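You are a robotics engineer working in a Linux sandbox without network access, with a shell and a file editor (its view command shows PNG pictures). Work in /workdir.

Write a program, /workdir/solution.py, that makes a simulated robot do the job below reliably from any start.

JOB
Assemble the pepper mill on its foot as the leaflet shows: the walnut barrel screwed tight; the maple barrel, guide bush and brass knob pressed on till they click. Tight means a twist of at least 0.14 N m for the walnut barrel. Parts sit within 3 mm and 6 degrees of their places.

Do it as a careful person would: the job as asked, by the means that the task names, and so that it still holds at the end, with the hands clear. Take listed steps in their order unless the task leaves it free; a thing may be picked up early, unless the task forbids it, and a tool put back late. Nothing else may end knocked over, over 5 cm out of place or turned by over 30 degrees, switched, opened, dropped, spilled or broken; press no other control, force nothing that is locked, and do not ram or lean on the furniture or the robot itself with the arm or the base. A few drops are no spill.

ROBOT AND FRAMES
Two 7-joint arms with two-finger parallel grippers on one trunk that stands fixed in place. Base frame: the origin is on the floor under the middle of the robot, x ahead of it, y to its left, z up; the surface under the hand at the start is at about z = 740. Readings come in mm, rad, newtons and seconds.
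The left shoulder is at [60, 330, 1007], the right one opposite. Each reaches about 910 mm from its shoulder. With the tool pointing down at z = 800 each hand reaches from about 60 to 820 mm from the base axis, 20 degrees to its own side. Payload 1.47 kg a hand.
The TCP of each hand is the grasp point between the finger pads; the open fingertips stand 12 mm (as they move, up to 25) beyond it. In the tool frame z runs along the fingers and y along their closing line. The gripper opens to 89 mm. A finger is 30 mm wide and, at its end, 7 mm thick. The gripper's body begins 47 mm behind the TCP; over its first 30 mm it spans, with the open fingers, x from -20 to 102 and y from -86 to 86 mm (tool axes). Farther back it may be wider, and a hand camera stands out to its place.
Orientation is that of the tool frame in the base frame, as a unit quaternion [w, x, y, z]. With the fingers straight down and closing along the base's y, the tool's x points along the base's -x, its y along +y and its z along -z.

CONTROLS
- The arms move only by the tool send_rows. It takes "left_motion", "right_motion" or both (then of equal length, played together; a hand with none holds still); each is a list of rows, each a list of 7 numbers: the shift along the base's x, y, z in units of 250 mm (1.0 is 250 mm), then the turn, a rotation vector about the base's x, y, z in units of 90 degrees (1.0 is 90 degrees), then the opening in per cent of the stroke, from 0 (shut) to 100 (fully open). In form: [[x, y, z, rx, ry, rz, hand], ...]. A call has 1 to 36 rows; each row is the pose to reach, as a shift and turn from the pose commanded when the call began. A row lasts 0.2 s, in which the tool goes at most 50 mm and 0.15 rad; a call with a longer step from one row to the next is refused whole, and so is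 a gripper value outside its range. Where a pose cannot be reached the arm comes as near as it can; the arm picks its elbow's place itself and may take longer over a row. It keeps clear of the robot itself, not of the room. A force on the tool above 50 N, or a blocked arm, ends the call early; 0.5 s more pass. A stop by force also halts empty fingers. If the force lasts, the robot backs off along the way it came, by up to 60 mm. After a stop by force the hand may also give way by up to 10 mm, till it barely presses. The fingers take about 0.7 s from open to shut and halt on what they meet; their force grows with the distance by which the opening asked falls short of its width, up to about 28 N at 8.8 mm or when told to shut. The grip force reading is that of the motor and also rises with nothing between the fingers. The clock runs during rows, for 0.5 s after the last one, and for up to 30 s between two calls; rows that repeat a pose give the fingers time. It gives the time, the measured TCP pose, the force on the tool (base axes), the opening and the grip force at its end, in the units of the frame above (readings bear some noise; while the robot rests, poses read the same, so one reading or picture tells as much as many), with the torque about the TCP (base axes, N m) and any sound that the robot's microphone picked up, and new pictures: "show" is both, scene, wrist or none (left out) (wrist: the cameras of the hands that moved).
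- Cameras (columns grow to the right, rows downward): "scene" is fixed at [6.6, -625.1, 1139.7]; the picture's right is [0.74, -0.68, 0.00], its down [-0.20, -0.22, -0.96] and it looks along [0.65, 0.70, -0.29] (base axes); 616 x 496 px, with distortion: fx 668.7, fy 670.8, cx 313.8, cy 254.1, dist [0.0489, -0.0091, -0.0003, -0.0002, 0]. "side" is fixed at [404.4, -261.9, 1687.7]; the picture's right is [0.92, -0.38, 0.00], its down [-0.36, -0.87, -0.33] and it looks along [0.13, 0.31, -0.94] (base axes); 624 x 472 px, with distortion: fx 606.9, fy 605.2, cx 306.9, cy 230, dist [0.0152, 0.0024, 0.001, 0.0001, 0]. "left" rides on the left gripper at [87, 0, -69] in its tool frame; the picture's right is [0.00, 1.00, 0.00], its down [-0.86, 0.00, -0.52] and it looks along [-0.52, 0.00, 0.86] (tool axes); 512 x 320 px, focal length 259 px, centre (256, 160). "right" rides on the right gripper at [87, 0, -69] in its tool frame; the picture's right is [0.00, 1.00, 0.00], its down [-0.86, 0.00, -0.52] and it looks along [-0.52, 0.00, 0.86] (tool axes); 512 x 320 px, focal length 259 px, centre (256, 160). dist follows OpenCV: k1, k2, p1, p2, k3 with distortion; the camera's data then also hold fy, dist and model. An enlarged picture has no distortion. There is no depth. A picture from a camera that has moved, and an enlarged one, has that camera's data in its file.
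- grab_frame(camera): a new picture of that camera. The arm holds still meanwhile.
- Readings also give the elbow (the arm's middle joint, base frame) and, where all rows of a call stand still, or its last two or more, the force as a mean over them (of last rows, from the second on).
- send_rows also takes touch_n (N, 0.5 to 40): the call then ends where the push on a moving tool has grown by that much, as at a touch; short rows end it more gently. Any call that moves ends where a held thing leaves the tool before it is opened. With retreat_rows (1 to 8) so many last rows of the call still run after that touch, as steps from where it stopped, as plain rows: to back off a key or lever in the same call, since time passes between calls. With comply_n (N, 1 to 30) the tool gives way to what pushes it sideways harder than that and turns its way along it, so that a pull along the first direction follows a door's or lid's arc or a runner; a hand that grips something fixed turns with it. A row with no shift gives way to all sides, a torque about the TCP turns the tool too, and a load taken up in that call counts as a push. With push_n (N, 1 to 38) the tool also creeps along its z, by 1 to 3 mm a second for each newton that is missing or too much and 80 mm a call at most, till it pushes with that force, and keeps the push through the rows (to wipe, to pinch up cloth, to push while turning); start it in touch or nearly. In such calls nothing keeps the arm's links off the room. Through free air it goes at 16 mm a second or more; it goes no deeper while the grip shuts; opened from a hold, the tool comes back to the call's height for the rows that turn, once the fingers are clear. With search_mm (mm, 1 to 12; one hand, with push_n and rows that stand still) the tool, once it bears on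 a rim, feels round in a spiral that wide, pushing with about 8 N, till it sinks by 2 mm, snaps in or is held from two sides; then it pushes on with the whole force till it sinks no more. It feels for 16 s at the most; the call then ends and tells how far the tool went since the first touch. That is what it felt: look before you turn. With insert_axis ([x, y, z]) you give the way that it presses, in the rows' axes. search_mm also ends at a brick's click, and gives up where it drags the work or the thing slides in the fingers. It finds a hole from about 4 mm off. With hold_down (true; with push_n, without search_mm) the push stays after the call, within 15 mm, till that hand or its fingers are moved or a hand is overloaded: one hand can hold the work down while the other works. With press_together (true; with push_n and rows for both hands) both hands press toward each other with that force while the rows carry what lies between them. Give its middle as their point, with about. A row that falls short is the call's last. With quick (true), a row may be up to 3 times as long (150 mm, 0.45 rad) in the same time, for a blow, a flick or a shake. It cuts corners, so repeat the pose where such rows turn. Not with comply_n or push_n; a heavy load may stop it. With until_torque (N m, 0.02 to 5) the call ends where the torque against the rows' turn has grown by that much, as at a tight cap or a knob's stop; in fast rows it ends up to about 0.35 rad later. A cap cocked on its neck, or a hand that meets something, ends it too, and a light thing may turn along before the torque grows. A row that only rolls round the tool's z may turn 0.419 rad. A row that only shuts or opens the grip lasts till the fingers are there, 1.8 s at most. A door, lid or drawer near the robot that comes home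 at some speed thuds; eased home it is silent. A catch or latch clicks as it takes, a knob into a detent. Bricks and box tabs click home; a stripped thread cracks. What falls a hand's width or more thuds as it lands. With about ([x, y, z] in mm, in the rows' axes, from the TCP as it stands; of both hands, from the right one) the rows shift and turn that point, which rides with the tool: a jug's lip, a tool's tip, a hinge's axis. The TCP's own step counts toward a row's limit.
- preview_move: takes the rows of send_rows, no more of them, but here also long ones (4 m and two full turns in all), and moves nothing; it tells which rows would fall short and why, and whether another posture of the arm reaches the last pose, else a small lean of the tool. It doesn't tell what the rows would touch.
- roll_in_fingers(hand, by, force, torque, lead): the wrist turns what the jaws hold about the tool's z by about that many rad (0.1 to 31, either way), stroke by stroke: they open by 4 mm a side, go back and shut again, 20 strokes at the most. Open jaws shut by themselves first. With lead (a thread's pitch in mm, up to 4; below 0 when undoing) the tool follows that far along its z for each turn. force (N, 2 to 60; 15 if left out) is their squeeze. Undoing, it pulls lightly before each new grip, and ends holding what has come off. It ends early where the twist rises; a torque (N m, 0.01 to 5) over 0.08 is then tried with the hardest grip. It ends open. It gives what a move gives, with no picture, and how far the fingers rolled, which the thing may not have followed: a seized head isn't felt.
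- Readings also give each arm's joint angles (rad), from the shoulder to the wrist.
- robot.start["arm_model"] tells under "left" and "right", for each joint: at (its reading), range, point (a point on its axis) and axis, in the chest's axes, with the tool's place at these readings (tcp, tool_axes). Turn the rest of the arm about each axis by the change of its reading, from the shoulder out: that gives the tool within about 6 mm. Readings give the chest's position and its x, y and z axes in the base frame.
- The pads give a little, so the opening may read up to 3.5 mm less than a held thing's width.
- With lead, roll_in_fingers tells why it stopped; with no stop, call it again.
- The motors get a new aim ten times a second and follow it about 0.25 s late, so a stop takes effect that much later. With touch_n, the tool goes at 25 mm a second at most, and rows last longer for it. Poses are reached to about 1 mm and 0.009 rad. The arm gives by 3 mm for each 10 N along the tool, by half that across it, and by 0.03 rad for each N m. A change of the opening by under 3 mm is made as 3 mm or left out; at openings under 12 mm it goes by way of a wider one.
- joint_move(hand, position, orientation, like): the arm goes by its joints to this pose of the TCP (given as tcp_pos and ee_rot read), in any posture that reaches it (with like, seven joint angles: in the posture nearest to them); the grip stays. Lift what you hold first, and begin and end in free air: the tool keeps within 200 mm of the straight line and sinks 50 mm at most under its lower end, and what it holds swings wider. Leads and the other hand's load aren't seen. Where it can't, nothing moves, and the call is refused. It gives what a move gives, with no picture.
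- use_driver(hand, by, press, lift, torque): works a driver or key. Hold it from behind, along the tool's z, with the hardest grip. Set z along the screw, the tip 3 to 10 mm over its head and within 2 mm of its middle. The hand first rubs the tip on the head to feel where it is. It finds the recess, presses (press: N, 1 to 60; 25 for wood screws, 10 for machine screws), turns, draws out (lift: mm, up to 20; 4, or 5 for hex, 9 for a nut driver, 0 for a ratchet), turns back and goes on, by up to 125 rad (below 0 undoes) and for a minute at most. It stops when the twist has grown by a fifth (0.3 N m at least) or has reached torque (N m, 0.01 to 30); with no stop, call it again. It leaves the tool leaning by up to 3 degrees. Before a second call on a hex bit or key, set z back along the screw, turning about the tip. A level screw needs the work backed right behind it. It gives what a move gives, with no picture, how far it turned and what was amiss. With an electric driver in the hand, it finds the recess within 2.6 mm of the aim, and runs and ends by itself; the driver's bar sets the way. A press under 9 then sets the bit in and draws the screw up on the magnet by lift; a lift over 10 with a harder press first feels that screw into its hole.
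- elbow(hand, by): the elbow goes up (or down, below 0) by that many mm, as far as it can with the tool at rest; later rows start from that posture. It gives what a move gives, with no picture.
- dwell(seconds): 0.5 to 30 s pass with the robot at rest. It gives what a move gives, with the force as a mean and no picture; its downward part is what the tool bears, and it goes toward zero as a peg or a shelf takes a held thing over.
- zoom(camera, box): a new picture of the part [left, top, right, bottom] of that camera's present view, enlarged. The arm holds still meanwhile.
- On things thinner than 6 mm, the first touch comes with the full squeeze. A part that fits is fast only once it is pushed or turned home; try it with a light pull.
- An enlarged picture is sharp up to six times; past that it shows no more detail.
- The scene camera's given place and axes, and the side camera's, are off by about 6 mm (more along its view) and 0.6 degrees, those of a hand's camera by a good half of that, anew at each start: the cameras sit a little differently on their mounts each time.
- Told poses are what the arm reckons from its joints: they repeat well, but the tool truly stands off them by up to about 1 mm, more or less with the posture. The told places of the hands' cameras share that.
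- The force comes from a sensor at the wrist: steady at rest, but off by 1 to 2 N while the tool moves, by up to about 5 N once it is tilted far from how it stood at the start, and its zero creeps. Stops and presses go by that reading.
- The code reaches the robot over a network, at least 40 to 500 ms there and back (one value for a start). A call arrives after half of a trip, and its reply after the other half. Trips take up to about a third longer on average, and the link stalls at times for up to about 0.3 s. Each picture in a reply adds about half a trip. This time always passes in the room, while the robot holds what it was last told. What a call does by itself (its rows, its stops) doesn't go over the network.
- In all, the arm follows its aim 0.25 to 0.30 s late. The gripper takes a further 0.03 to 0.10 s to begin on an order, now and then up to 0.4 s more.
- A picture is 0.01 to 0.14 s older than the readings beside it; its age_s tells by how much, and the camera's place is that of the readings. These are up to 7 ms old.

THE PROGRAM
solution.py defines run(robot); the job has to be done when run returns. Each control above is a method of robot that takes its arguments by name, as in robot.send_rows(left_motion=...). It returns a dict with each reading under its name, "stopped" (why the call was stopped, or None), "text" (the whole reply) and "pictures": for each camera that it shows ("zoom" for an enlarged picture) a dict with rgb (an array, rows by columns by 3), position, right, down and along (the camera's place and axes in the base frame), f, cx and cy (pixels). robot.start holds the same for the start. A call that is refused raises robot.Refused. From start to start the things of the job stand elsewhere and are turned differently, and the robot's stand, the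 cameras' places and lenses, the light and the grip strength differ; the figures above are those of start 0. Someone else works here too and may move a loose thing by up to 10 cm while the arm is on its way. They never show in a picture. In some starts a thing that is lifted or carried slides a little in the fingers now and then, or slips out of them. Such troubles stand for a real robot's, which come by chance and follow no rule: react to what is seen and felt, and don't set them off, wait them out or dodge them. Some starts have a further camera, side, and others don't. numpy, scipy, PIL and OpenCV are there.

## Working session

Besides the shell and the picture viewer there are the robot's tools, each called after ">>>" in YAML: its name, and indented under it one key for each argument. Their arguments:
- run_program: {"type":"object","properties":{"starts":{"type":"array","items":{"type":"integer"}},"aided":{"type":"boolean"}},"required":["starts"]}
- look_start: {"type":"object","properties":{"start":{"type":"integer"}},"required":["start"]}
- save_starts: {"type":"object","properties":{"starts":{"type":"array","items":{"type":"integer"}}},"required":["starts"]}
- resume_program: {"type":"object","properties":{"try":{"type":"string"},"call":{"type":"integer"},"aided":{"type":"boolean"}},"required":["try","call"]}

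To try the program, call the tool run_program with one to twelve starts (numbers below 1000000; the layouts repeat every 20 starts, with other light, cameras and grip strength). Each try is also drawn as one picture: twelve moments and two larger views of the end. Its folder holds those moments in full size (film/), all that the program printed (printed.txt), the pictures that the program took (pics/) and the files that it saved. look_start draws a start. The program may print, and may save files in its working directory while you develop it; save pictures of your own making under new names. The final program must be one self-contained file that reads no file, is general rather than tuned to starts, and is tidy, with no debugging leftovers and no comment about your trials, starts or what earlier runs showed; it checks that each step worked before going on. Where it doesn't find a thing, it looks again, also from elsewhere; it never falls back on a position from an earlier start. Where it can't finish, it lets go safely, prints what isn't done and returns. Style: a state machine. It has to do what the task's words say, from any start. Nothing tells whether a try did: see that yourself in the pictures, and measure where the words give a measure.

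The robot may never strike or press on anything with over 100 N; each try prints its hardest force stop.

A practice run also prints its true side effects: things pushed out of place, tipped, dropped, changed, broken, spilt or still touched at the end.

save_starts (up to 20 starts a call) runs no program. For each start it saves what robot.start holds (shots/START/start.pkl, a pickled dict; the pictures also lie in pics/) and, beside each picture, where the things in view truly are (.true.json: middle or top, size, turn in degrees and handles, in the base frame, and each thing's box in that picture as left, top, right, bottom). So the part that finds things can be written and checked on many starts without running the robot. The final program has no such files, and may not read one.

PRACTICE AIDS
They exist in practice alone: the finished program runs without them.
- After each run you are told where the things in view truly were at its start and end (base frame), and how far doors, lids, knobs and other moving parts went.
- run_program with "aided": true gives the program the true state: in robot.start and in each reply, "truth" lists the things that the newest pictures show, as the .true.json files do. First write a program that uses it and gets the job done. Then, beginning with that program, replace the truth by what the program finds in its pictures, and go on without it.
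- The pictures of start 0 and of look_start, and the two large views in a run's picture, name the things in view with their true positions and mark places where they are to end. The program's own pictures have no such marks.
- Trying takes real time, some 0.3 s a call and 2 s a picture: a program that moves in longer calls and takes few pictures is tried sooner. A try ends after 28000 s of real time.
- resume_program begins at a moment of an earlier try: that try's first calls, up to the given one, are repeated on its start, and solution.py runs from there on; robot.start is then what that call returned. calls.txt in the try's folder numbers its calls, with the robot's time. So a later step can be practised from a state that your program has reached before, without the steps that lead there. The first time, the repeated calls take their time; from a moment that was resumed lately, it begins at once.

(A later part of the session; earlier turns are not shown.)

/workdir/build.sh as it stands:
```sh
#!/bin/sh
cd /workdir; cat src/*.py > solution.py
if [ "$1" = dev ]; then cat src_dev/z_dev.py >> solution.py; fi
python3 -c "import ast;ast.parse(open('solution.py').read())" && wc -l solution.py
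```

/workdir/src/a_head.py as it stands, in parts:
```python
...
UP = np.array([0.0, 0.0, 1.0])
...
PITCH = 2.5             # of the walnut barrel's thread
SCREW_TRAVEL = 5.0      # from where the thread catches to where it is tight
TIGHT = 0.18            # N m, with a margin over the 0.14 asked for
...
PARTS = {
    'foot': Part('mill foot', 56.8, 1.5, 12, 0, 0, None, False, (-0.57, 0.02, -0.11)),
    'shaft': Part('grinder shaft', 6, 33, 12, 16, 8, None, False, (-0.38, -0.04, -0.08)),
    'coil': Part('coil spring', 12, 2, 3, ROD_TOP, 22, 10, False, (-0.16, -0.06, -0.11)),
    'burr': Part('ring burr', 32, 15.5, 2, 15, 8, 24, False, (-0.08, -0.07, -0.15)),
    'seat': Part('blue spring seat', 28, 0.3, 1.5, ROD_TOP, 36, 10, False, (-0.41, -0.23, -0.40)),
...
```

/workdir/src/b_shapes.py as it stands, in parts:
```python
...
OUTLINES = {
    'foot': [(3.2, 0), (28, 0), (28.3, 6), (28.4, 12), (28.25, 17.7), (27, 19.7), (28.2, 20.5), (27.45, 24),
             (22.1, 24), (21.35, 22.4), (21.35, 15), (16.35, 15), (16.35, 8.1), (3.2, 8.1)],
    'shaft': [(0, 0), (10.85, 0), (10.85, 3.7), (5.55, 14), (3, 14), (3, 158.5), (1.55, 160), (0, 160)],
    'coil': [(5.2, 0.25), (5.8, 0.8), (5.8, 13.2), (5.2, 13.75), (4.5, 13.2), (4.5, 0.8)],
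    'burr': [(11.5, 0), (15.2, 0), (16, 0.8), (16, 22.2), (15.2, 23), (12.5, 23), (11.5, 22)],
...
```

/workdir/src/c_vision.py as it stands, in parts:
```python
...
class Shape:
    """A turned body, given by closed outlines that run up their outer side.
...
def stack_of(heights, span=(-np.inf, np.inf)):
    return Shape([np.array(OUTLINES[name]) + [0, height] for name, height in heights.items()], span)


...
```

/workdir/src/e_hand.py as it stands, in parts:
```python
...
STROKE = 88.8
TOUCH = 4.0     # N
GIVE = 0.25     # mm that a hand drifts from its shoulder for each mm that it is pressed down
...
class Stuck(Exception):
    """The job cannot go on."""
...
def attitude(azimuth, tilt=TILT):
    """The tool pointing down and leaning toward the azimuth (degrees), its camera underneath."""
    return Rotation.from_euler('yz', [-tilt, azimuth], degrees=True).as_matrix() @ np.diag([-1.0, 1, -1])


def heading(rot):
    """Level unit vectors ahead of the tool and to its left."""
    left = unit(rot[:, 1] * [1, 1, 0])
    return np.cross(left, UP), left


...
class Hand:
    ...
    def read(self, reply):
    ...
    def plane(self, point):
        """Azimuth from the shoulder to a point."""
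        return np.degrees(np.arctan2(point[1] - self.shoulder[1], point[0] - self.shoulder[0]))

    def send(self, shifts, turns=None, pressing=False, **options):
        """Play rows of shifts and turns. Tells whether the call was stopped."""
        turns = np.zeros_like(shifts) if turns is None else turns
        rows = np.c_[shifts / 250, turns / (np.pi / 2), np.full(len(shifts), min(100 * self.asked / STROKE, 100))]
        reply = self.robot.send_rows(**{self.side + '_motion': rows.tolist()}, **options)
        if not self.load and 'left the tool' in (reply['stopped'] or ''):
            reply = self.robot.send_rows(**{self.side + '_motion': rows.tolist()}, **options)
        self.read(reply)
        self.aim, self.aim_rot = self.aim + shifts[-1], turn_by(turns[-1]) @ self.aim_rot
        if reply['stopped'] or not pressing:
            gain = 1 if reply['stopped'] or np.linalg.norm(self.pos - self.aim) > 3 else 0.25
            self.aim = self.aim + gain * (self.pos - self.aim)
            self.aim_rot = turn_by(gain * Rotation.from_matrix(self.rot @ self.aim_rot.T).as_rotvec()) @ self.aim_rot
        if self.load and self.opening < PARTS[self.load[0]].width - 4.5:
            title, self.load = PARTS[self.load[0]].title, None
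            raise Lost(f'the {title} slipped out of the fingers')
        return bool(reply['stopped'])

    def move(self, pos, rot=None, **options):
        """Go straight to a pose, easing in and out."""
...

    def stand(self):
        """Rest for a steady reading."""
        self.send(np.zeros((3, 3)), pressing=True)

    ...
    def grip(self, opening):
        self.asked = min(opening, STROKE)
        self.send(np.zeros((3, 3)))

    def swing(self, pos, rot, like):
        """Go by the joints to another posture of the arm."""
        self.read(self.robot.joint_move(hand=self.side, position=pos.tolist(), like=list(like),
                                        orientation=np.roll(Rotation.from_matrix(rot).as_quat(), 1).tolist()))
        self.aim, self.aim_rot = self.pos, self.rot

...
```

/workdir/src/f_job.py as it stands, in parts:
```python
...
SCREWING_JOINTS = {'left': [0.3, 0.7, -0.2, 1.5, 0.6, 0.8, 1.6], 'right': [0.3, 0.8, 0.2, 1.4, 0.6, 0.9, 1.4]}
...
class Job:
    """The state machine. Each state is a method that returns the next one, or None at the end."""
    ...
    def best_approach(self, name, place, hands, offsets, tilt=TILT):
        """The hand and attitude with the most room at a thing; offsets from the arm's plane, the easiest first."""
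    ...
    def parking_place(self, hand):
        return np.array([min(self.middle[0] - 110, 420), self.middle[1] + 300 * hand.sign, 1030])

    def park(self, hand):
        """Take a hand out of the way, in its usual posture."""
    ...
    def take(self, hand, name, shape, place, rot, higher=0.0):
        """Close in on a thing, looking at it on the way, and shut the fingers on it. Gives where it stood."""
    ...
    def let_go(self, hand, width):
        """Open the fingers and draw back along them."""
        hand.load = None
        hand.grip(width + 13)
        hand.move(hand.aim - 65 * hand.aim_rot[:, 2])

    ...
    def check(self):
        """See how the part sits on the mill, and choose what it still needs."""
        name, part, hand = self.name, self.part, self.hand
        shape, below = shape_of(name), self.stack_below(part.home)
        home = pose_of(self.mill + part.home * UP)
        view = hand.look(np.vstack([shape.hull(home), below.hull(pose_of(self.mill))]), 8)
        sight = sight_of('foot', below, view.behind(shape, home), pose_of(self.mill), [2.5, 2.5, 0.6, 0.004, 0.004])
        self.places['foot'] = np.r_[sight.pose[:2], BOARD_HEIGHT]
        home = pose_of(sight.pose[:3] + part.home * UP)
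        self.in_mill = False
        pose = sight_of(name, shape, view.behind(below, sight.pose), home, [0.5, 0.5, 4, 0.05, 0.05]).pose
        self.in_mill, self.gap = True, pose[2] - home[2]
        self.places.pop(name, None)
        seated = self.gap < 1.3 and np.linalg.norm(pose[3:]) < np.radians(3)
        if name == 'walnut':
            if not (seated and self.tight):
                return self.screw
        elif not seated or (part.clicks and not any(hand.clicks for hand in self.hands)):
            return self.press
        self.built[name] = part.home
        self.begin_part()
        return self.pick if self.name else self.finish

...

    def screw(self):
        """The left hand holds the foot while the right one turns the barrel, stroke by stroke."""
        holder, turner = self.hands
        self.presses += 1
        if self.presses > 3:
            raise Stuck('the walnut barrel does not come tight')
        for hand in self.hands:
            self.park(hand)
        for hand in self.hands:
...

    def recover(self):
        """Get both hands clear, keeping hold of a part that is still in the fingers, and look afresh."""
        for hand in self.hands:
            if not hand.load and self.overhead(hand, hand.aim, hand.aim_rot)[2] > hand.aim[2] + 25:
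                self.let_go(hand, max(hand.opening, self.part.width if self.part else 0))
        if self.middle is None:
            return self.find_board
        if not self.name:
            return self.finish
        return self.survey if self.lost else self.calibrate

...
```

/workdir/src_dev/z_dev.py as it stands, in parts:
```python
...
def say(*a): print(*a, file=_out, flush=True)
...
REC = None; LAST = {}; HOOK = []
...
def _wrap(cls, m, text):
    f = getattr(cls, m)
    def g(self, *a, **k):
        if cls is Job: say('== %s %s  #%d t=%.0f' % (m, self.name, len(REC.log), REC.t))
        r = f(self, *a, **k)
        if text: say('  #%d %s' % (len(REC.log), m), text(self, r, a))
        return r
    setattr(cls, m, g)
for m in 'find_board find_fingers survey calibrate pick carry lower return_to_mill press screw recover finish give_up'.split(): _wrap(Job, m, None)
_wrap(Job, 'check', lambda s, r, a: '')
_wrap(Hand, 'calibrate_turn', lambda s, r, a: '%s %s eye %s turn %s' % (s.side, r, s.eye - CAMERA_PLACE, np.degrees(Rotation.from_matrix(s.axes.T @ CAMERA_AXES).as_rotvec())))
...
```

```bash
cd /workdir && python3 - <<'EOF'
s=open('src/f_job.py').read()
a=s.index('    def screw(self):')
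b=s.index('    def recover(self):')
new='''    def hold_mill(self):
        """For screwing, the hands face each other: the farther one takes the foot, the nearer one the barrel's neck."""
        self.presses += 1
        if self.presses > 3:
            raise Stuck('the walnut barrel does not come tight')
        for hand in self.hands:
            self.park(hand)
        for hand in self.hands:
            place, joints = self.parking_place(hand), hand.joints
            hand.swing(place, attitude(hand.plane(place) - 55 * hand.sign), SCREWING_JOINTS[hand.side])
            hand.usual_joints = joints
        self.hand, holder = sorted(self.hands, key=lambda hand: np.linalg.norm(self.mill - hand.shoulder))
        _, rot = self.best_approach('foot', self.mill, [holder], (-57, -47, -67, -37, -77), 42)
        shape = stack_of({**self.built, 'walnut': self.part.home + self.gap}, (0, 60))
        self.places['foot'] = self.take(holder, 'foot', shape, self.mill, rot)
        rot, shape = attitude(self.hand.plane(self.mill) - 45 * self.hand.sign), Shape([OUTLINES['walnut']], (15, 70))
        self.target = self.take(self.hand, 'walnut', shape, self.mill + (self.part.home + self.gap) * UP, rot, 2.5)
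        return self.screw

    def twist(self):
        """Torque about the mill's axis between the two hands, as both wrists feel it."""
        reply = self.robot.dwell(seconds=0.8)
        for hand in self.hands:
            hand.read(reply)
        left, right = (hand.torque[2] + np.cross(hand.pos - self.target, hand.force)[2] / 1000 for hand in self.hands)
        return (left - right) / 2

    def screw(self):
        """Turn the barrel clockwise, stroke by stroke, till it is tight."""
        turner, axis, drop = self.hand, self.target, 0.0
        first, last = turner.stroke_about(axis)
        arm = (turner.aim - axis) @ turner.aim_rot
        for _ in range(int((SCREW_TRAVEL / PITCH + 1) * 360 / (first - last)) + 2):
            free, sweep = self.twist(), np.radians(turner.azimuth() - last)
            down = np.clip(self.gap - drop, 0, PITCH * sweep / (2 * np.pi))
            if turner.circle(axis, -sweep, down, 0.075, until_torque=0.15):
                for _ in range(8):
                    self.tight = abs(self.twist() - free) > TIGHT
                    if self.tight:
                        break
                    turner.circle(axis, -0.03, 0, 0.02, pressing=True)
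            drop += down
            if self.tight:
                break
            turner.grip(self.part.width + 11)
            turner.circle(axis, np.radians(first - turner.azimuth()), 0, 0.12)
            turner.move(axis + attitude(first) @ arm - drop * UP, attitude(first))
            turner.grip(0)
        self.let_go(turner, self.part.width)
        self.let_go(next(hand for hand in self.hands if hand is not turner), PARTS['foot'].width)
        return self.check

'''
s=s[:a]+new+s[b:]
s=s.replace("                return self.screw\n        elif not seated","                return self.hold_mill\n        elif not seated")
open('src/f_job.py','w').write(s)
s=open('src/e_hand.py').read()
s=s.replace('''    def send(self, shifts''','''    def azimuth(self):
        ahead = heading(self.aim_rot)[0]
        return np.degrees(np.arctan2(ahead[1], ahead[0]))

    def stroke_about(self, axis):
        """The highest and lowest azimuth that the screwing posture reaches round an upright axis."""
        distance = np.linalg.norm((axis - self.shoulder)[:2])
        cos = (distance ** 2 + WRIST_BEHIND ** 2 - WRIST_REACH ** 2) / (2 * distance * WRIST_BEHIND)
        offsets = np.array([22, np.degrees(np.arccos(np.clip(cos, 0, 0.5)))])
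        return sorted(np.clip(self.plane(axis) - self.sign * offsets, -125, 125), reverse=True)

    def send(self, shifts''',1)
s=s.replace('''    def stand(self):''','''    def circle(self, axis, angle, down, pace, **options):
        """Turn about an upright axis at so many rad a row, sinking on the way. Tells whether it was stopped."""
        count = int(abs(angle) / pace) + 1
        share, arm = np.arange(1, count + 1)[:, None] / count, self.aim - axis
        return self.send(Rotation.from_rotvec(share * angle * UP).apply(arm) - arm - share * down * UP,
                         share * angle * UP, **options)

    def stand(self):''',1)
s=s.replace('''TOUCH = 4.0 ''','''WRIST_BEHIND, WRIST_REACH = 165.0, 690.0    # level distances of the wrist: from the leaning tool, from the shoulder
TOUCH = 4.0 ''',1)
open('src/e_hand.py','w').write(s)
s=open('src_dev/z_dev.py').read()
s=s.replace("return_to_mill press screw","return_to_mill press hold_mill screw")
s=s.replace("_wrap(Job, 'check'","_twist = Job.twist\ndef twist(s):\n    r = _twist(s); say('      #%d twist %.3f' % (len(REC.log), r), *[x for h in s.hands for x in (h.force, h.torque)]); return r\nJob.twist = twist\n_wrap(Job, 'check'")
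open('src_dev/z_dev.py','w').write(s)
EOF
./build.sh dev
```

```text
1227 solution.py
```

>>> run_program:
  starts: [1,2]
  aided: true

```text
start 1: the program ran to its end; ended at 625 s after 319 calls; force stops 0; side effects: mill upper is still touched; picture: runs/017_start1/film.png
truly, at the start (base frame, mm): mill foot middle [560.0, 5.0, 766.0], turned -90.0 degrees; grinder shaft middle [610.0, 100.0, 830.0], turned -90.0 degrees; coil spring middle [435.0, 95.0, 761.0], turned -90.0 degrees; ring burr middle [435.0, 185.0, 765.0], turned -90.0 degrees; blue spring seat middle [525.0, 105.0, 758.0], turned -90.0 degrees; purple band middle [435.0, -95.0, 758.0], turned -90.0 degrees; domed mill head middle [540.0, -190.0, 771.0], turned -90.0 degrees; steel collar middle [515.0, -100.0, 758.0], turned -90.0 degrees; walnut barrel middle [605.0, -100.0, 788.0], turned -90.0 degrees; maple barrel middle [605.0, 190.0, 775.0], turned -90.0 degrees; guide bush middle [435.0, -185.0, 762.0], turned -90.0 degrees; brass knob middle [515.0, 190.0, 763.0], turned -90.0 degrees; assembly board middle [520.0, 5.0, 747.0], turned -90.0 degrees; yellow cloth middle [545.0, 460.0, 762.0], its own corners [[488.0, 520.0, 741.0], [439.0, 419.0, 744.0], [624.0, 459.0, 741.0], [588.0, 572.0, 741.0]], 24% lying open; leaflet middle [844.0, -21.0, 873.0], turned -84.0 degrees
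truly, at the end (base frame, mm): mill foot middle [604.0, 189.0, 766.0], turned -73.0 degrees; grinder shaft middle [604.0, 189.0, 839.0], turned -82.0 degrees; coil spring middle [605.0, 189.0, 783.0], turned -81.0 degrees; ring burr middle [604.0, 189.0, 774.0], turned -78.0 degrees; blue spring seat middle [604.0, 189.0, 794.0], turned -79.0 degrees; purple band middle [604.0, 190.0, 825.0], turned -70.0 degrees; domed mill head middle [540.0, -190.0, 771.0], turned -90.0 degrees; steel collar middle [515.0, -100.0, 758.0], turned -90.0 degrees; walnut barrel middle [604.0, 189.0, 804.0], turned -63.0 degrees; maple barrel middle [604.0, 190.0, 855.0], turned -90.0 degrees; guide bush middle [435.0, -185.0, 762.0], turned -90.0 degrees; brass knob middle [515.0, 190.0, 763.0], turned -90.0 degrees; assembly board middle [520.0, 5.0, 747.0], turned -90.0 degrees; yellow cloth middle [545.0, 460.0, 762.0], its own corners [[488.0, 520.0, 741.0], [439.0, 419.0, 744.0], [624.0, 459.0, 741.0], [588.0, 572.0, 741.0]], 24% lying open; leaflet middle [844.0, -21.0, 873.0], turned -84.0 degrees; blue t-shirt middle [802.0, 457.0, 784.0], its own corners (two of the hem, then the upper outer ends) [[708.0, 449.0, 743.0], [812.0, 476.0, 742.0], [721.0, 328.0, 752.0], [733.0, 517.0, 741.0]], the middle of its top edge [912.0, 425.0, 745.0], 12% lying open
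Setback: the maple barrel did not enter
Setback: the mill foot is not where it should be
Stuck: the mill foot cannot be found
The hands are not clear: something is in the way of the left hand
Not done: maple barrel, guide bush, domed head, steel collar, brass knob
calls 319 robot time 624.9

start 2: the program ran to its end; ended at 677 s after 309 calls; force stops 0; side effects: none; picture: runs/017_start2/film.png
truly, at the start (base frame, mm): mill foot middle [610.0, 105.0, 766.0], turned -90.0 degrees; grinder shaft middle [660.0, 200.0, 830.0], turned -90.0 degrees; coil spring middle [485.0, 195.0, 761.0], turned -90.0 degrees; ring burr middle [485.0, 285.0, 765.0], turned -90.0 degrees; blue spring seat middle [575.0, 205.0, 758.0], turned -90.0 degrees; purple band middle [485.0, 5.0, 758.0], turned -90.0 degrees; domed mill head middle [590.0, -90.0, 771.0], turned -90.0 degrees; steel collar middle [565.0, 0.0, 758.0], turned -90.0 degrees; walnut barrel middle [655.0, 0.0, 788.0], turned -90.0 degrees; maple barrel middle [655.0, 290.0, 775.0], turned -90.0 degrees; guide bush middle [485.0, -85.0, 762.0], turned -90.0 degrees; brass knob middle [565.0, 290.0, 763.0], turned -90.0 degrees; assembly board middle [570.0, 105.0, 747.0], turned -90.0 degrees
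truly, at the end (base frame, mm): mill foot middle [608.0, 105.0, 766.0], turned -89.0 degrees; grinder shaft middle [609.0, 105.0, 838.0], turned -99.0 degrees; coil spring middle [609.0, 105.0, 783.0], turned -92.0 degrees; ring burr middle [608.0, 105.0, 773.0], turned -106.0 degrees; blue spring seat middle [609.0, 105.0, 794.0], turned -80.0 degrees; purple band middle [485.0, 5.0, 758.0], turned -90.0 degrees; domed mill head middle [590.0, -90.0, 771.0], turned -90.0 degrees; steel collar middle [565.0, 0.0, 758.0], turned -90.0 degrees; walnut barrel middle [608.0, 105.0, 804.0], turned -76.0 degrees; maple barrel middle [655.0, 290.0, 775.0], turned -90.0 degrees; guide bush middle [485.0, -85.0, 762.0], turned -90.0 degrees; brass knob middle [565.0, 290.0, 763.0], turned -90.0 degrees; yellow cloth middle [595.0, 560.0, 762.0], its own corners [[538.0, 620.0, 741.0], [489.0, 519.0, 744.0], [674.0, 559.0, 741.0], [638.0, 672.0, 741.0]], 24% lying open; assembly board middle [570.0, 105.0, 747.0], turned -90.0 degrees
Setback: the mill foot is not where it should be
Stuck: the mill foot cannot be found
Not done: walnut barrel, purple band, maple barrel, guide bush, domed head, steel collar, brass knob
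calls 309 robot time 676.6
```

```bash
cd /workdir && sed -n '/== hold_mill/,$p' runs/017_start1/trace.txt | cut -c1-220
```

```text
== hold_mill walnut  #164 t=300
  #170 see foot   [560.48   5.51 754.03] lean [0.3 0. ] d [-0.38  2.15  0.03] share 0.82 TRUE [561.0, 4.0] z[754.0, 778.0] t0
        -> [560.48   5.53 754.02]
  #172 see foot   [560.61   4.52 754.3 ] lean [0.1 0.1] d [ 0.14 -1.01  0.29] share 0.79 TRUE [561.0, 4.0] z[754.0, 778.0] t0
        -> [560.53   5.08 754.2 ]
  #174 see foot   [560.52   4.48 754.25] lean [0.1 0.1] d [-0.01 -0.59  0.05] share 0.68 TRUE [561.0, 4.0] z[754.0, 778.0] t0
        -> [560.51   4.83 754.27]
  #175 sink right touched False pos [563.46 -10.27 781.8 ] load  F [-1.   1.1  0.3] op 75.2
  #176 grip right asked 0 opening 55.9 pos [563.46 -10.37 781.8 ]
  #178 see walnut [559.4    4.23 775.22] lean [-0.1  0.2] d [-1.11 -0.61  0.83] share 0.77 TRUE [561.0, 4.0] z[774.0, 843.0] t0
        -> [559.52   3.7  774.81]
  #180 see walnut [559.5    4.78 775.08] lean [-0.2  0.1] d [-0.02  1.08  0.27] share 0.77 TRUE [561.0, 4.0] z[774.0, 843.0] t0
        -> [559.52   4.34 774.94]
  #182 see walnut [559.76   5.46 774.96] lean [0.  0.3] d [0.24 1.11 0.02] share 0.72 TRUE [561.0, 4.0] z[774.0, 843.0] t0
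        -> [559.71   4.69 774.86]
  #183 sink left touched False pos [558.4   10.05 859.7 ] load  F [-0.5 -0.5  0.4] op 52.0
  #184 grip left asked 0 opening 33.1 pos [558.6   10.35 859.8 ]
== screw walnut  #184 t=345
      #185 twist 0.104 [0.8 0.1 0.8] [ 0.09 -0.04  0.06] [-2.3  0.8  0.2] [-0.08 -0.16 -0.12]
      #186 press [563.     9.75 859.6 ] aim [-0.15 -0.22 -0.27] F [ 1.  -0.2  2.5] T [ 0.14 -0.01  0.  ]
  #187 grip left asked 45 opening 45.3 pos [562.6    9.95 859.1 ]
  #190 grip left asked 0 opening 33.1 pos [556.8    8.95 859.1 ]
      #191 twist 0.030 [0.2 0.  0.4] [ 0.13 -0.05  0.03] [-1.5  0.6  0.1] [-0.13 -0.08 -0.01]
      #192 press [562.7    8.75 859.2 ] aim [ 0.    0.33 -0.42] F [0.4 0.1 1.8] T [ 0.1  -0.02 -0.02]
  #193 grip left asked 45 opening 45.3 pos [562.4    8.65 858.8 ]
  #195 grip left asked 0 opening 34.0 pos [556.8    9.15 858.8 ]
      #196 twist 0.047 [ 0.  -0.3  0.8] [ 0.11 -0.01  0.03] [-1.1  0.9 -0.3] [-0.08 -0.09 -0.05]
      #197 press [562.9    9.35 858.9 ] aim [-0.16 -0.23 -0.45] F [-0.1 -1.2  3.3] T [ 0.11 -0.04 -0.04]
  #198 grip left asked 45 opening 44.9 pos [563.     9.35 857.8 ]
  #200 grip left asked 0 opening 33.6 pos [556.7    9.45 858.3 ]
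      #201 twist 0.056 [-0.2 -0.1  0.7] [0.11 0.   0.04] [-0.8  0.5 -0.2] [-0.09 -0.09 -0.06]
      #202 press [562.9    9.75 858.3 ] aim [ 0.08 -0.35 -0.37] F [ 0.1 -0.6  2.5] T [ 0.14  0.09 -0.03]
  #203 grip left asked 45 opening 44.9 pos [563.     8.65 857.5 ]
  #205 grip left asked 0 opening 33.1 pos [556.5    9.35 858.  ]
      #206 twist 0.067 [0.8 0.2 1. ] [ 0.09 -0.05  0.07] [-1.3  0.6  0.1] [-0.13 -0.11 -0.05]
      #207 press [563.     9.75 857.5 ] aim [-0.14 -0.25 -0.13] F [-0.8 -0.3  2.9] T [ 0.06 -0.03 -0.01]
  #208 grip left asked 45 opening 45.3 pos [563.     9.45 856.7 ]
  #210 grip left asked 0 opening 33.6 pos [556.6    9.65 857.6 ]
      #211 twist 0.046 [-0.4 -0.3  0.6] [ 0.08 -0.02  0.04] [-0.8  1.1 -0.3] [-0.13 -0.06 -0.04]
      #212 press [562.7    9.95 857.5 ] aim [ 0.1  -0.33 -0.42] F [-0.3 -0.1  3. ] T [ 0.08  0.02 -0.02]
  #213 grip left asked 45 opening 44.4 pos [563.     9.75 856.6 ]
  #216 grip left asked 0 opening 34.0 pos [556.9    8.75 856.9 ]
      #217 twist 0.050 [-0.3 -0.2  0.8] [ 0.1  -0.01  0.03] [-0.9  1.2 -0.2] [-0.11 -0.09 -0.06]
      #218 press [562.6    8.65 856.6 ] aim [ 0.06  0.36 -0.15] F [-0.6 -0.7 -0.1] T [ 0.07  0.01 -0.03]
  #219 grip left asked 45 opening 44.9 pos [562.6    8.65 856.6 ]
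  #222 grip left asked 0 opening 33.6 pos [556.8    9.35 856.1 ]
      #223 twist 0.066 [-0.9 -0.1  0.7] [ 0.07 -0.07  0.06] [-0.8  1.3 -0.5] [-0.12 -0.07 -0.06]
      #224 press [562.7    9.05 855.9 ] aim [ 0.11  0.1  -0.07] F [-0.6 -0.4 -0.1] T [ 0.05  0.01 -0.03]
  #225 grip left asked 45 opening 44.9 pos [562.7    9.05 855.9 ]
  #227 grip left asked 0 opening 32.9 pos [556.5    9.15 855.8 ]
      #228 twist 0.051 [0.  0.  0.8] [0.1  0.   0.04] [-1.1  1.3 -0.2] [-0.14 -0.11 -0.05]
      #229 press [562.8    9.45 855.5 ] aim [-0.08 -0.15 -0.12] F [-1.7 -1.   2.6] T [0.05 0.   0.  ]
  #230 grip left asked 45 opening 45.3 pos [562.4    8.95 855.1 ]
  #233 grip left asked 0 opening 33.6 pos [557.2    9.15 855.3 ]
      #234 twist 0.041 [-1.  -0.8  0.8] [0.05 0.01 0.02] [-0.1  1.5 -0.4] [-0.16 -0.05 -0.06]
      #235 press [562.7    9.05 855.5 ] aim [ 0.17 -0.05 -0.46] F [-1.3 -0.4  2.5] T [ 0.02  0.02 -0.04]
  #236 grip left asked 45 opening 44.4 pos [562.8    9.25 855.  ]
  #238 grip left asked 0 opening 34.0 pos [556.9    9.15 855.2 ]
      #239 twist 0.040 [ 0.  -0.7  0.4] [0.1  0.   0.02] [-1.   2.  -0.2] [-0.15 -0.09 -0.05]
    #240 send_rows ['stopped in row 15 (left hand): the torque grew by the amount asked; the commanded pose is now the measured one']
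      #240 press [561.8    9.65 855.2 ] aim [0. 0. 0.] F [ 0.1 -1.4  0.9] T [ 0.06 -0.04 -0.26]
      #241 twist -0.216 [ 0.3 -1.1  0. ] [ 0.09 -0.02 -0.26] [-1.1  1.5 -0.3] [-0.11 -0.11  0.18]
  #242 grip left asked 47 opening 46.7 pos [561.7    9.65 855.2 ]
  #244 grip right asked 70 opening 70.4 pos [562.96  -9.97 781.8 ]
== check walnut  #245 t=471
  #246 see foot   [558.94   4.02 754.71] lean [-0.3  0.1] d [-1.57 -0.82  0.44] share 0.77 TRUE [561.0, 4.0] z[754.0, 778.0] t0
  #246 see walnut [559.16   4.36 770.07] lean [-0.3  0.3] d [0.22 0.34 0.36] share 0.77 TRUE [561.0, 4.0] z[769.0, 838.0] t0
  #246 check 
== pick band  #246 t=471
  #254 see band   [434.28 -95.2  753.9 ] lean [-0.1 -0. ] d [-0.46  1.43 -0.1 ] share 0.90 TRUE [435.0, -95.0] z[754.0, 762.0] t0
        -> [434.22 -95.18 753.96]
  #256 see band   [434.47 -95.02 754.02] lean [-0.1 -0. ] d [0.25 0.16 0.05] share 0.84 TRUE [435.0, -95.0] z[754.0, 762.0] t0
        -> [434.31 -95.04 754.05]
  #258 see band   [434.35 -94.88 753.94] lean [-0.2 -0. ] d [ 0.04  0.16 -0.11] share 0.81 TRUE [435.0, -95.0] z[754.0, 762.0] t0
        -> [434.41 -94.97 753.95]
  #259 sink right touched False pos [431.54 -93.77 781.55] load  F [-0.6 -0.3 -0.5] op 65.1
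  #260 grip right asked 0 opening 46.5 pos [431.84 -93.87 781.65]
== carry band  #261 t=508
  #264 see foot   [559.62   4.3  754.54] lean [-0.1  0. ] d [0.67 0.28 0.54] share 0.88 TRUE [561.0, 4.0] z[754.0, 778.0] t0
        -> [559.92   4.12 754.25]
  #266 see foot   [559.6    3.98 754.03] lean [-0.1  0. ] d [-0.32 -0.14 -0.22] share 0.86 TRUE [561.0, 4.0] z[754.0, 778.0] t0
        -> [559.89   4.04 754.06]
  #269 see band   [560.55   4.28 849.97] lean [-0.2  0. ] d [0.58 0.24 0.02] share 0.73 TRUE [561.0, 4.0] z[850.0, 858.0] t0
  #269 see band   [560.64   4.28 849.97] lean [-0.1 -0.1] d [0.66 0.23 0.02] share 0.73 TRUE [561.0, 4.0] z[850.0, 858.0] t0
        -> [560.32   4.33 850.03]
  #269 see foot   [560.02   4.29 754.13] lean [-0.1  0.1] d [0.13 0.25 0.08] share 0.86 TRUE [561.0, 4.0] z[754.0, 778.0] t0
        -> [559.96   4.21 754.12]
== lower band  #270 t=525
  #271 sink right touched False pos [557.24   5.1  859.73] load [560.26   4.37 832.12] F [-0.5 -0.3 -0.6] op 46.5
    #272 send_rows ["stopped in row 9 (right hand): the force on the tool changed by as much as was asked; the commanded pose now lies on the row's line, as far along as t"]
  #272 sink right touched True pos [557.14   5.3  848.73] load [560.16   4.57 821.12] F [ 0.  -0.1  0. ] op 46.5
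  #273 grip right asked 60 opening 60.5 pos [557.14   5.4  848.83]
== check band  #274 t=534
  #275 see foot   [559.72   4.22 754.26] lean [-0.  0.] d [-0.24  0.02  0.15] share 0.87 TRUE [561.0, 4.0] z[754.0, 778.0] t0
  #275 see band   [560.2    4.54 821.06] lean [-0.1  0.2] d [ 0.48  0.32 -0.2 ] share 0.83 TRUE [561.0, 4.0] z[821.0, 829.0] t0
  #275 check 
== pick maple  #275 t=534
  #279 see maple  [603.66 191.02 754.6 ] lean [ 0.1 -0. ] d [0.58 1.25 0.6 ] share 0.78 TRUE [605.0, 190.0] z[754.0, 796.0] t0
        -> [603.99 191.22 754.24]
  #281 see maple  [603.88 190.97 754.71] lean [ 0. -0.] d [-0.11 -0.25  0.48] share 0.83 TRUE [605.0, 190.0] z[754.0, 796.0] t0
        -> [603.88 191.03 754.6 ]
  #283 see maple  [604.1  191.   754.73] lean [ 0.1 -0. ] d [ 0.22 -0.02  0.13] share 0.82 TRUE [605.0, 190.0] z[754.0, 796.0] t0
        -> [603.89 190.94 754.72]
  #284 sink left touched False pos [600.46 189.67 803.45] load  F [0.  0.7 0.4] op 70.8
  #285 grip left asked 0 opening 52.9 pos [600.56 188.77 803.15]
== carry maple  #286 t=556
  #289 see foot   [559.94   5.43 754.04] lean [-0.1  0.1] d [0.22 1.21 0.04] share 0.78 TRUE [561.0, 4.0] z[754.0, 778.0] t0
        -> [559.97   5.43 754.02]
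  #291 see foot   [560.1    5.83 754.51] lean [-0. -0.] d [0.13 0.4  0.49] share 0.76 TRUE [561.0, 4.0] z[754.0, 778.0] t0
        -> [559.85   5.6  754.39]
  #294 see maple  [560.12   5.7  849.3 ] lean [-0.1 -0.1] d [-0.03 -0.24 -0.4 ] share 0.73 TRUE [561.0, 4.0] z[849.0, 891.0] t0
  #294 see maple  [560.07   5.77 849.31] lean [ 0.1 -0.1] d [-0.09 -0.18 -0.39] share 0.72 TRUE [561.0, 4.0] z[849.0, 891.0] t0
        -> [560.08   5.78 849.34]
  #294 see foot   [559.98   5.68 754.14] lean [-0.1  0.1] d [ 0.13  0.08 -0.26] share 0.76 TRUE [561.0, 4.0] z[754.0, 778.0] t0
        -> [559.89   5.64 754.26]
== lower maple  #295 t=573
    #296 send_rows ["stopped in row 11 (left hand): the force on the tool changed by as much as was asked; the commanded pose now lies on the row's line, as far along as t"]
  #296 sink left touched True pos [556.45   4.3  885.66] load [560.35   5.27 836.88] F [0.4 0.2 0.9] op 52.9
      #297 press [556.45   4.2  885.66] aim [0.  0.1 0. ] F [0.3 0.4 0.5] T [-0.02  0.03 -0.03]
      #298 press [555.65   4.3  885.26] aim [ 0.43  0.24 -1.35] F [0.8 0.3 2.8] T [-0.01 -0.04 -0.03]
      #299 press [555.45   4.3  884.46] aim [ 0.78  0.35 -1.72] F [-0.1  0.8  4.8] T [ 0.    0.   -0.04]
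      #300 press [555.55   4.4  884.16] aim [ 0.81  0.4  -2.42] F [-0.4  0.4  6. ] T [-0.01  0.02 -0.02]
      #301 press [555.95   4.7  883.56] aim [ 0.46  0.16 -2.82] F [-0.8  1.1  7.2] T [-0.01  0.04 -0.05]
      #302 press [556.05   4.6  883.46] aim [ 0.19  0.3  -3.72] F [-1.   1.9  8.3] T [ 0.05  0.08 -0.04]
  #303 push sunk 2.2 clicks 0
  #304 sink left touched False pos [556.05   4.6  883.46] load [559.95   5.57 834.68] F [-0.6  1.3  4.5] op 52.9
  #305 sink left touched False pos [556.15   4.5  883.46] load [560.05   5.47 834.68] F [-1.1  1.7  6.1] op 52.9
!! Setback: the maple barrel did not enter
== recover maple  #306 t=589
== calibrate maple  #306 t=589
== carry maple  #306 t=589
  #309 see foot   [560.66   7.84 754.38] lean [ 0. -0.] d [0.77 2.2  0.11] share 0.15 TRUE [448.0, 52.0] z[867.0, 892.0] t0
!! Setback: the mill foot is not where it should be
== recover maple  #309 t=593
== survey maple  #309 t=593
  #312 survey {'head': (0.94, 541, -191), 'bush': (0.8, 434, -185), 'collar': (0.78, 515, -100)}
  #314 survey {'head': (0.95, 542, -193), 'knob': (0.89, 515, 191), 'bush': (0.83, 434, -185), 'collar': (0.8, 515, -100)}
  #316 survey {'head': (0.94, 541, -190), 'bush': (0.8, 434, -185), 'collar': (0.78, 514, -100)}
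!! Stuck: the mill foot cannot be found
== give_up maple  #316 t=610
    #319 send_rows ["stopped in row 6 (left hand): the force on the tool changed by as much as was asked; the commanded pose now lies on the row's line, as far along as th"]
!! The hands are not clear: something is in the way of the left hand
!! Not done: maple barrel, guide bush, domed head, steel collar, brass knob
!! calls 319 robot time 624.9
```

View /workdir/runs/017_start1/film.png

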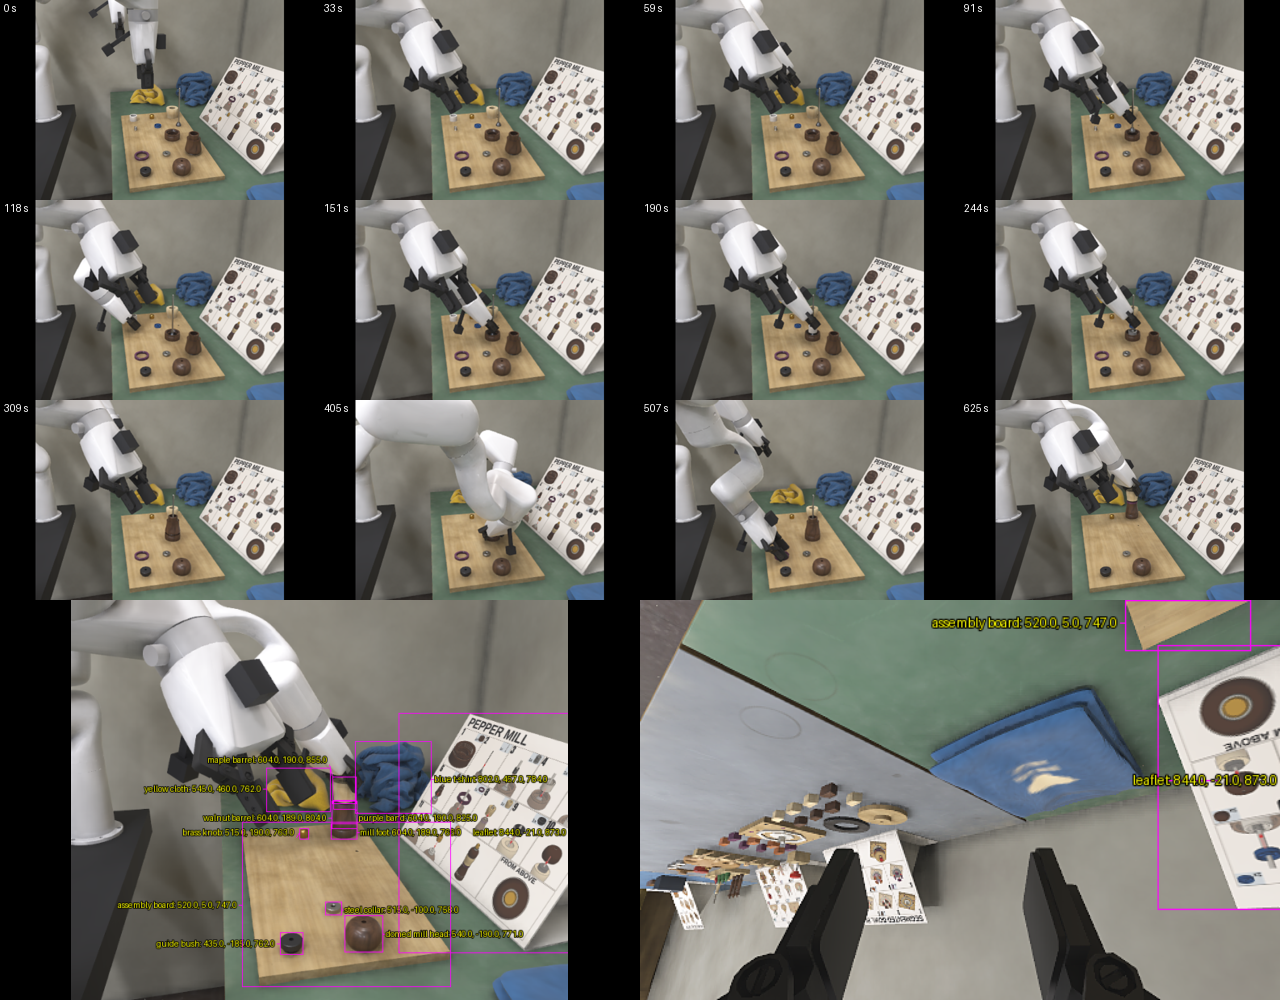

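```bash
cd /workdir && sed -n '/== hold_mill/,$p' runs/017_start2/trace.txt | grep -v " grip " | cut -c1-220
```

```text
== hold_mill walnut  #151 t=298
  #157 see foot   [609.19 105.28 753.82] lean [0.1 0.1] d [ 0.24  1.68 -0.18] share 0.84 TRUE [610.0, 104.0] z[754.0, 778.0] t0
        -> [609.22 105.16 753.92]
  #159 see foot   [609.96 104.65 753.99] lean [-0.2  0.2] d [ 0.74 -0.52  0.07] share 0.80 TRUE [610.0, 104.0] z[754.0, 778.0] t0
        -> [609.68 105.04 753.93]
  #161 see foot   [609.88 105.18 754.49] lean [0.1 0.2] d [0.2  0.14 0.56] share 0.63 TRUE [610.0, 104.0] z[754.0, 778.0] t0
        -> [609.91 104.68 754.29]
  #162 sink right touched False pos [614.02  89.55 781.92] load  F [ 0.3 -0.8  0.1] op 74.8
  #165 see walnut [607.76 105.78 775.53] lean [-0.   0.1] d [-2.15  1.1   1.19] share 0.80 TRUE [610.0, 105.0] z[774.0, 843.0] t0
        -> [608.05 105.08 774.93]
  #167 see walnut [607.91 105.71 775.51] lean [0.  0.2] d [-0.14  0.63  0.58] share 0.81 TRUE [610.0, 105.0] z[774.0, 843.0] t0
        -> [608.   105.41 775.24]
  #169 see walnut [608.22 105.58 775.29] lean [0.1 0.1] d [0.22 0.17 0.05] share 0.71 TRUE [609.0, 105.0] z[774.0, 843.0] t0
        -> [608.11 105.51 775.28]
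  #170 sink left touched False pos [605.46 111.08 859.87] load  F [-0.2 -0.3  0. ] op 52.0
== screw walnut  #171 t=346
      #172 twist 0.008 [0.5 0.1 0.1] [-0.01 -0.01  0.01] [-0.1 -1.1  0.2] [0.09 0.   0.  ]
      #173 press [610.56 111.48 860.07] aim [-0.21 -0.32 -0.39] F [ 2.6 -0.4  2. ] T [-0.05 -0.03  0.02]
      #178 twist 0.014 [-1.2 -1.6 -0.1] [0.02 0.02 0.01] [ 1.3 -1.1  2.8] [ 0.13  0.09 -0.02]
      #179 press [610.26 111.28 859.37] aim [-0.   -0.34 -0.24] F [ 1.1  1.6 -0.1] T [ 0.02 -0.02 -0.01]
      #184 twist 0.036 [-2.4 -1.3  2.5] [-0.01  0.05  0.03] [ 0.9 -0.4  2.7] [ 0.16  0.14 -0.04]
      #185 press [610.66 111.38 859.27] aim [-0.36 -0.3  -0.35] F [ 0.8 -1.2  2.9] T [-0.04  0.    0.03]
      #190 twist 0.005 [-0.9 -2.7  0.3] [-0.04  0.02  0.  ] [0.8 0.3 2.8] [ 0.16  0.16 -0.01]
      #191 press [611.06 111.18 858.27] aim [-0.57 -0.2  -0.19] F [ 0.7 -1.1  3.1] T [-0.02  0.03  0.02]
      #196 twist -0.063 [-1.4 -2.2 -0.2] [ 0.04  0.04 -0.04] [1.  0.5 2.8] [0.1  0.17 0.08]
      #197 press [610.56 110.68 857.97] aim [-0.22 -0.07 -0.32] F [ 0.1 -0.2  0.5] T [-0.02 -0.02 -0.03]
      #201 twist -0.021 [-0.7 -2.5 -0.1] [-0.17  0.13 -0.02] [0.3 0.  2.9] [0.19 0.14 0.03]
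      #202 press [610.56 111.08 857.77] aim [-0.26 -0.22 -0.35] F [ 0.3 -1.6  3.5] T [-0.03  0.01  0.02]
      #206 twist 0.007 [-0.7 -1.1  2.5] [-0.01  0.01  0.01] [0.1 0.2 3. ] [0.16 0.14 0.  ]
      #207 press [610.46 111.18 857.67] aim [-0.19 -0.17 -0.55] F [ 2.1 -1.8  2.7] T [-0.05 -0.08  0.04]
      #211 twist -0.011 [-0.8 -2.4  0. ] [-0.08  0.    0.01] [0.2 0.2 3. ] [0.13 0.17 0.04]
      #212 press [610.56 110.98 856.37] aim [-0.31 -0.03  0.02] F [ 0.8 -0.8  3.4] T [0.03 0.09 0.01]
      #217 twist -0.025 [-1.2 -2.4  1. ] [-0.03  0.07 -0.01] [0.7 0.5 2.7] [0.15 0.17 0.04]
      #218 press [610.66 111.38 856.47] aim [-0.34 -0.26 -0.53] F [ 1.3 -1.9  3.2] T [-0.04 -0.03  0.05]
      #223 twist -0.022 [-0.7 -0.9  0.2] [0.02 0.04 0.  ] [ 1.5 -0.8  0.1] [0.13 0.12 0.03]
      #224 press [610.46 110.78 855.57] aim [-0.27  0.02 -0.28] F [-0.6 -0.6  3.8] T [0. 0. 0.]
      #228 twist -0.015 [-1.2 -1.2  0.6] [-0.03  0.03 -0.01] [ 1.6 -0.7 -0.2] [0.14 0.08 0.01]
    #229 send_rows ['stopped in row 14 (left hand): the torque grew by the amount asked; the commanded pose is now the measured one']
      #229 press [609.26 111.88 855.07] aim [0. 0. 0.] F [ 0.3 -1.   0.5] T [-0.05 -0.01 -0.19]
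      #230 twist -0.194 [-0.3 -0.3  0.5] [-0.01  0.01 -0.18] [ 1.  -1.  -0.4] [0.17 0.07 0.2 ]
      #231 press [609.66 112.18 855.07] aim [-0.21 -0.34  0.  ] F [-0.5 -0.4  0.5] T [ 0.03 -0.02  0.2 ]
      #232 twist 0.163 [-0.1 -0.3  0.2] [0.01 0.   0.18] [ 0.6 -0.7 -0.1] [ 0.18  0.07 -0.15]
      #233 press [609.96 111.78 854.97] aim [-0.32  0.02  0.1 ] F [-0.3 -0.6  0.1] T [ 0.01 -0.01  0.21]
      #234 twist 0.182 [-0.2 -0.6  0.2] [0.   0.01 0.19] [ 0.9 -1.3 -0.1] [ 0.18  0.06 -0.18]
== check walnut  #238 t=489
  #239 see foot   [607.98 104.89 753.98] lean [0.1 0.2] d [-1.93  0.21 -0.3 ] share 0.64 TRUE [609.0, 105.0] z[754.0, 778.0] t0
  #239 see walnut [608.13 105.11 770.68] lean [0.1 0.2] d [0.16 0.21 1.69] share 0.83 TRUE [609.0, 105.0] z[769.0, 838.0] t0
  #239 check 
== hold_mill walnut  #239 t=489
  #249 see foot   [608.45 106.43 752.72] lean [-0.2  0.1] d [ 0.47  1.53 -1.28] share 0.72 TRUE [609.0, 105.0] z[754.0, 778.0] t0
        -> [608.66 105.65 753.4 ]
  #251 see foot   [609.19 106.17 753.69] lean [-0.5  0.2] d [0.53 0.52 0.28] share 0.70 TRUE [609.0, 105.0] z[754.0, 778.0] t0
        -> [609.12 105.71 753.7 ]
  #253 see foot   [609.29 106.62 754.04] lean [-0.3  0.1] d [0.18 0.92 0.34] share 0.49 TRUE [609.0, 105.0] z[754.0, 778.0] t0
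        -> [609.32 105.79 753.86]
  #254 sink right touched False pos [612.83  91.26 781.4 ] load  F [ 0.8 -1.3  0.1] op 74.5
  #257 see walnut [606.34 105.92 770.46] lean [-0.1  0.1] d [-2.98  0.13 -0.1 ] share 0.80 TRUE [608.0, 105.0] z[769.0, 838.0] t0
        -> [606.32 105.97 770.51]
  #259 see walnut [606.73 105.74 770.74] lean [-0.   0.2] d [ 0.41 -0.23  0.23] share 0.81 TRUE [608.0, 105.0] z[769.0, 838.0] t0
        -> [606.58 105.83 770.66]
  #261 see walnut [606.86 105.65 770.52] lean [0.1 0.2] d [ 0.28 -0.18 -0.14] share 0.73 TRUE [608.0, 105.0] z[769.0, 838.0] t0
        -> [606.72 105.75 770.58]
  #262 sink left touched False pos [604.58 110.72 855.16] load  F [ 0.  -0.3 -0.2] op 52.0
== screw walnut  #263 t=552
      #264 twist -0.011 [ 0.1 -0.1  0.3] [0.03 0.   0.02] [ 0.6 -1.2 -0.1] [0.13 0.06 0.04]
    #265 send_rows ['stopped in row 2 (left hand): the torque grew by the amount asked; the commanded pose is now the measured one']
      #265 press [604.78 110.82 855.36] aim [0. 0. 0.] F [-0.2 -0.2 -0.1] T [-0.04  0.05 -0.12]
      #266 twist -0.155 [-0.3 -0.4  0.1] [ 0.    0.04 -0.13] [ 0.3 -0.4 -0.1] [0.12 0.07 0.18]
      #267 press [605.38 110.82 855.56] aim [-0.45  0.06 -0.2 ] F [ 0.6 -1.   0. ] T [0.01 0.01 0.21]
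      #268 twist 0.225 [ 0.8 -0.4 -0.1] [-0.03 -0.03  0.24] [ 0.1 -0.7  0. ] [ 0.14  0.04 -0.21]
== check walnut  #272 t=565
  #273 see foot   [607.04 104.53 753.65] lean [-0.1  0.1] d [-2.28 -1.26 -0.21] share 0.63 TRUE [608.0, 105.0] z[754.0, 778.0] t0
  #273 see walnut [606.97 104.9  770.13] lean [0.2 0.4] d [-0.08  0.37  1.48] share 0.76 TRUE [608.0, 105.0] z[769.0, 838.0] t0
  #273 check 
== hold_mill walnut  #273 t=565
  #283 see foot   [608.1  106.21 752.99] lean [-0.1  0.1] d [ 1.05  1.68 -1.01] share 0.71 TRUE [608.0, 105.0] z[754.0, 778.0] t0
        -> [608.26 105.6  753.53]
  #285 see foot   [608.61 106.32 753.75] lean [-0.5  0.2] d [0.35 0.72 0.23] share 0.69 TRUE [608.0, 105.0] z[754.0, 778.0] t0
        -> [608.61 105.73 753.78]
  #287 see foot   [609.09 106.4  754.22] lean [-0.2  0.1] d [0.48 0.66 0.44] share 0.47 TRUE [608.0, 105.0] z[754.0, 778.0] t0
!! Setback: the mill foot is not where it should be
== recover walnut  #287 t=610
== survey walnut  #289 t=614
  #295 survey {'knob': (0.91, 565, 290), 'band': (0.82, 483, 5), 'collar': (0.82, 563, -1), 'maple': (0.75, 654, 290), 'walnut': (0.69, 613, 101)}
  #298 survey {'head': (0.94, 593, -90), 'bush': (0.81, 486, -84), 'band': (0.77, 485, 6), 'collar': (0.78, 566, 1), 'walnut': (0.66, 615, 110)}
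  #300 survey {'head': (0.94, 592, -91), 'knob': (0.91, 566, 292), 'maple': (0.78, 655, 291), 'bush': (0.8, 485, -84), 'band': (0.78, 485, 6), 'collar': (0.77, 566, 1), 'walnut': (0.67, 614, 106)}
  #303 survey {'head': (0.94, 589, -93), 'knob': (0.93, 564, 291), 'band': (0.82, 483, 5), 'maple': (0.77, 653, 290), 'collar': (0.77, 564, -1), 'bush': (0.73, 483, -86), 'walnut': (0.67, 613, 104)}
  #305 survey {'knob': (0.89, 564, 290), 'maple': (0.77, 653, 289), 'walnut': (0.61, 617, 97)}
  #308 survey {'head': (0.94, 593, -89), 'band': (0.83, 486, 6), 'bush': (0.81, 486, -84), 'collar': (0.75, 566, 1), 'walnut': (0.64, 620, 114)}
!! Stuck: the mill foot cannot be found
== give_up walnut  #308 t=671
== recover walnut  #308 t=671
== finish walnut  #308 t=671
!! Not done: walnut barrel, purple band, maple barrel, guide bush, domed head, steel collar, brass knob
!! calls 309 robot time 676.6
```

```bash
cd /workdir && python3 replay.py 017_start2 239 273 283 287 >/dev/null 2>&1; ls tmp/s.png
```

```text
tmp/s.png
```

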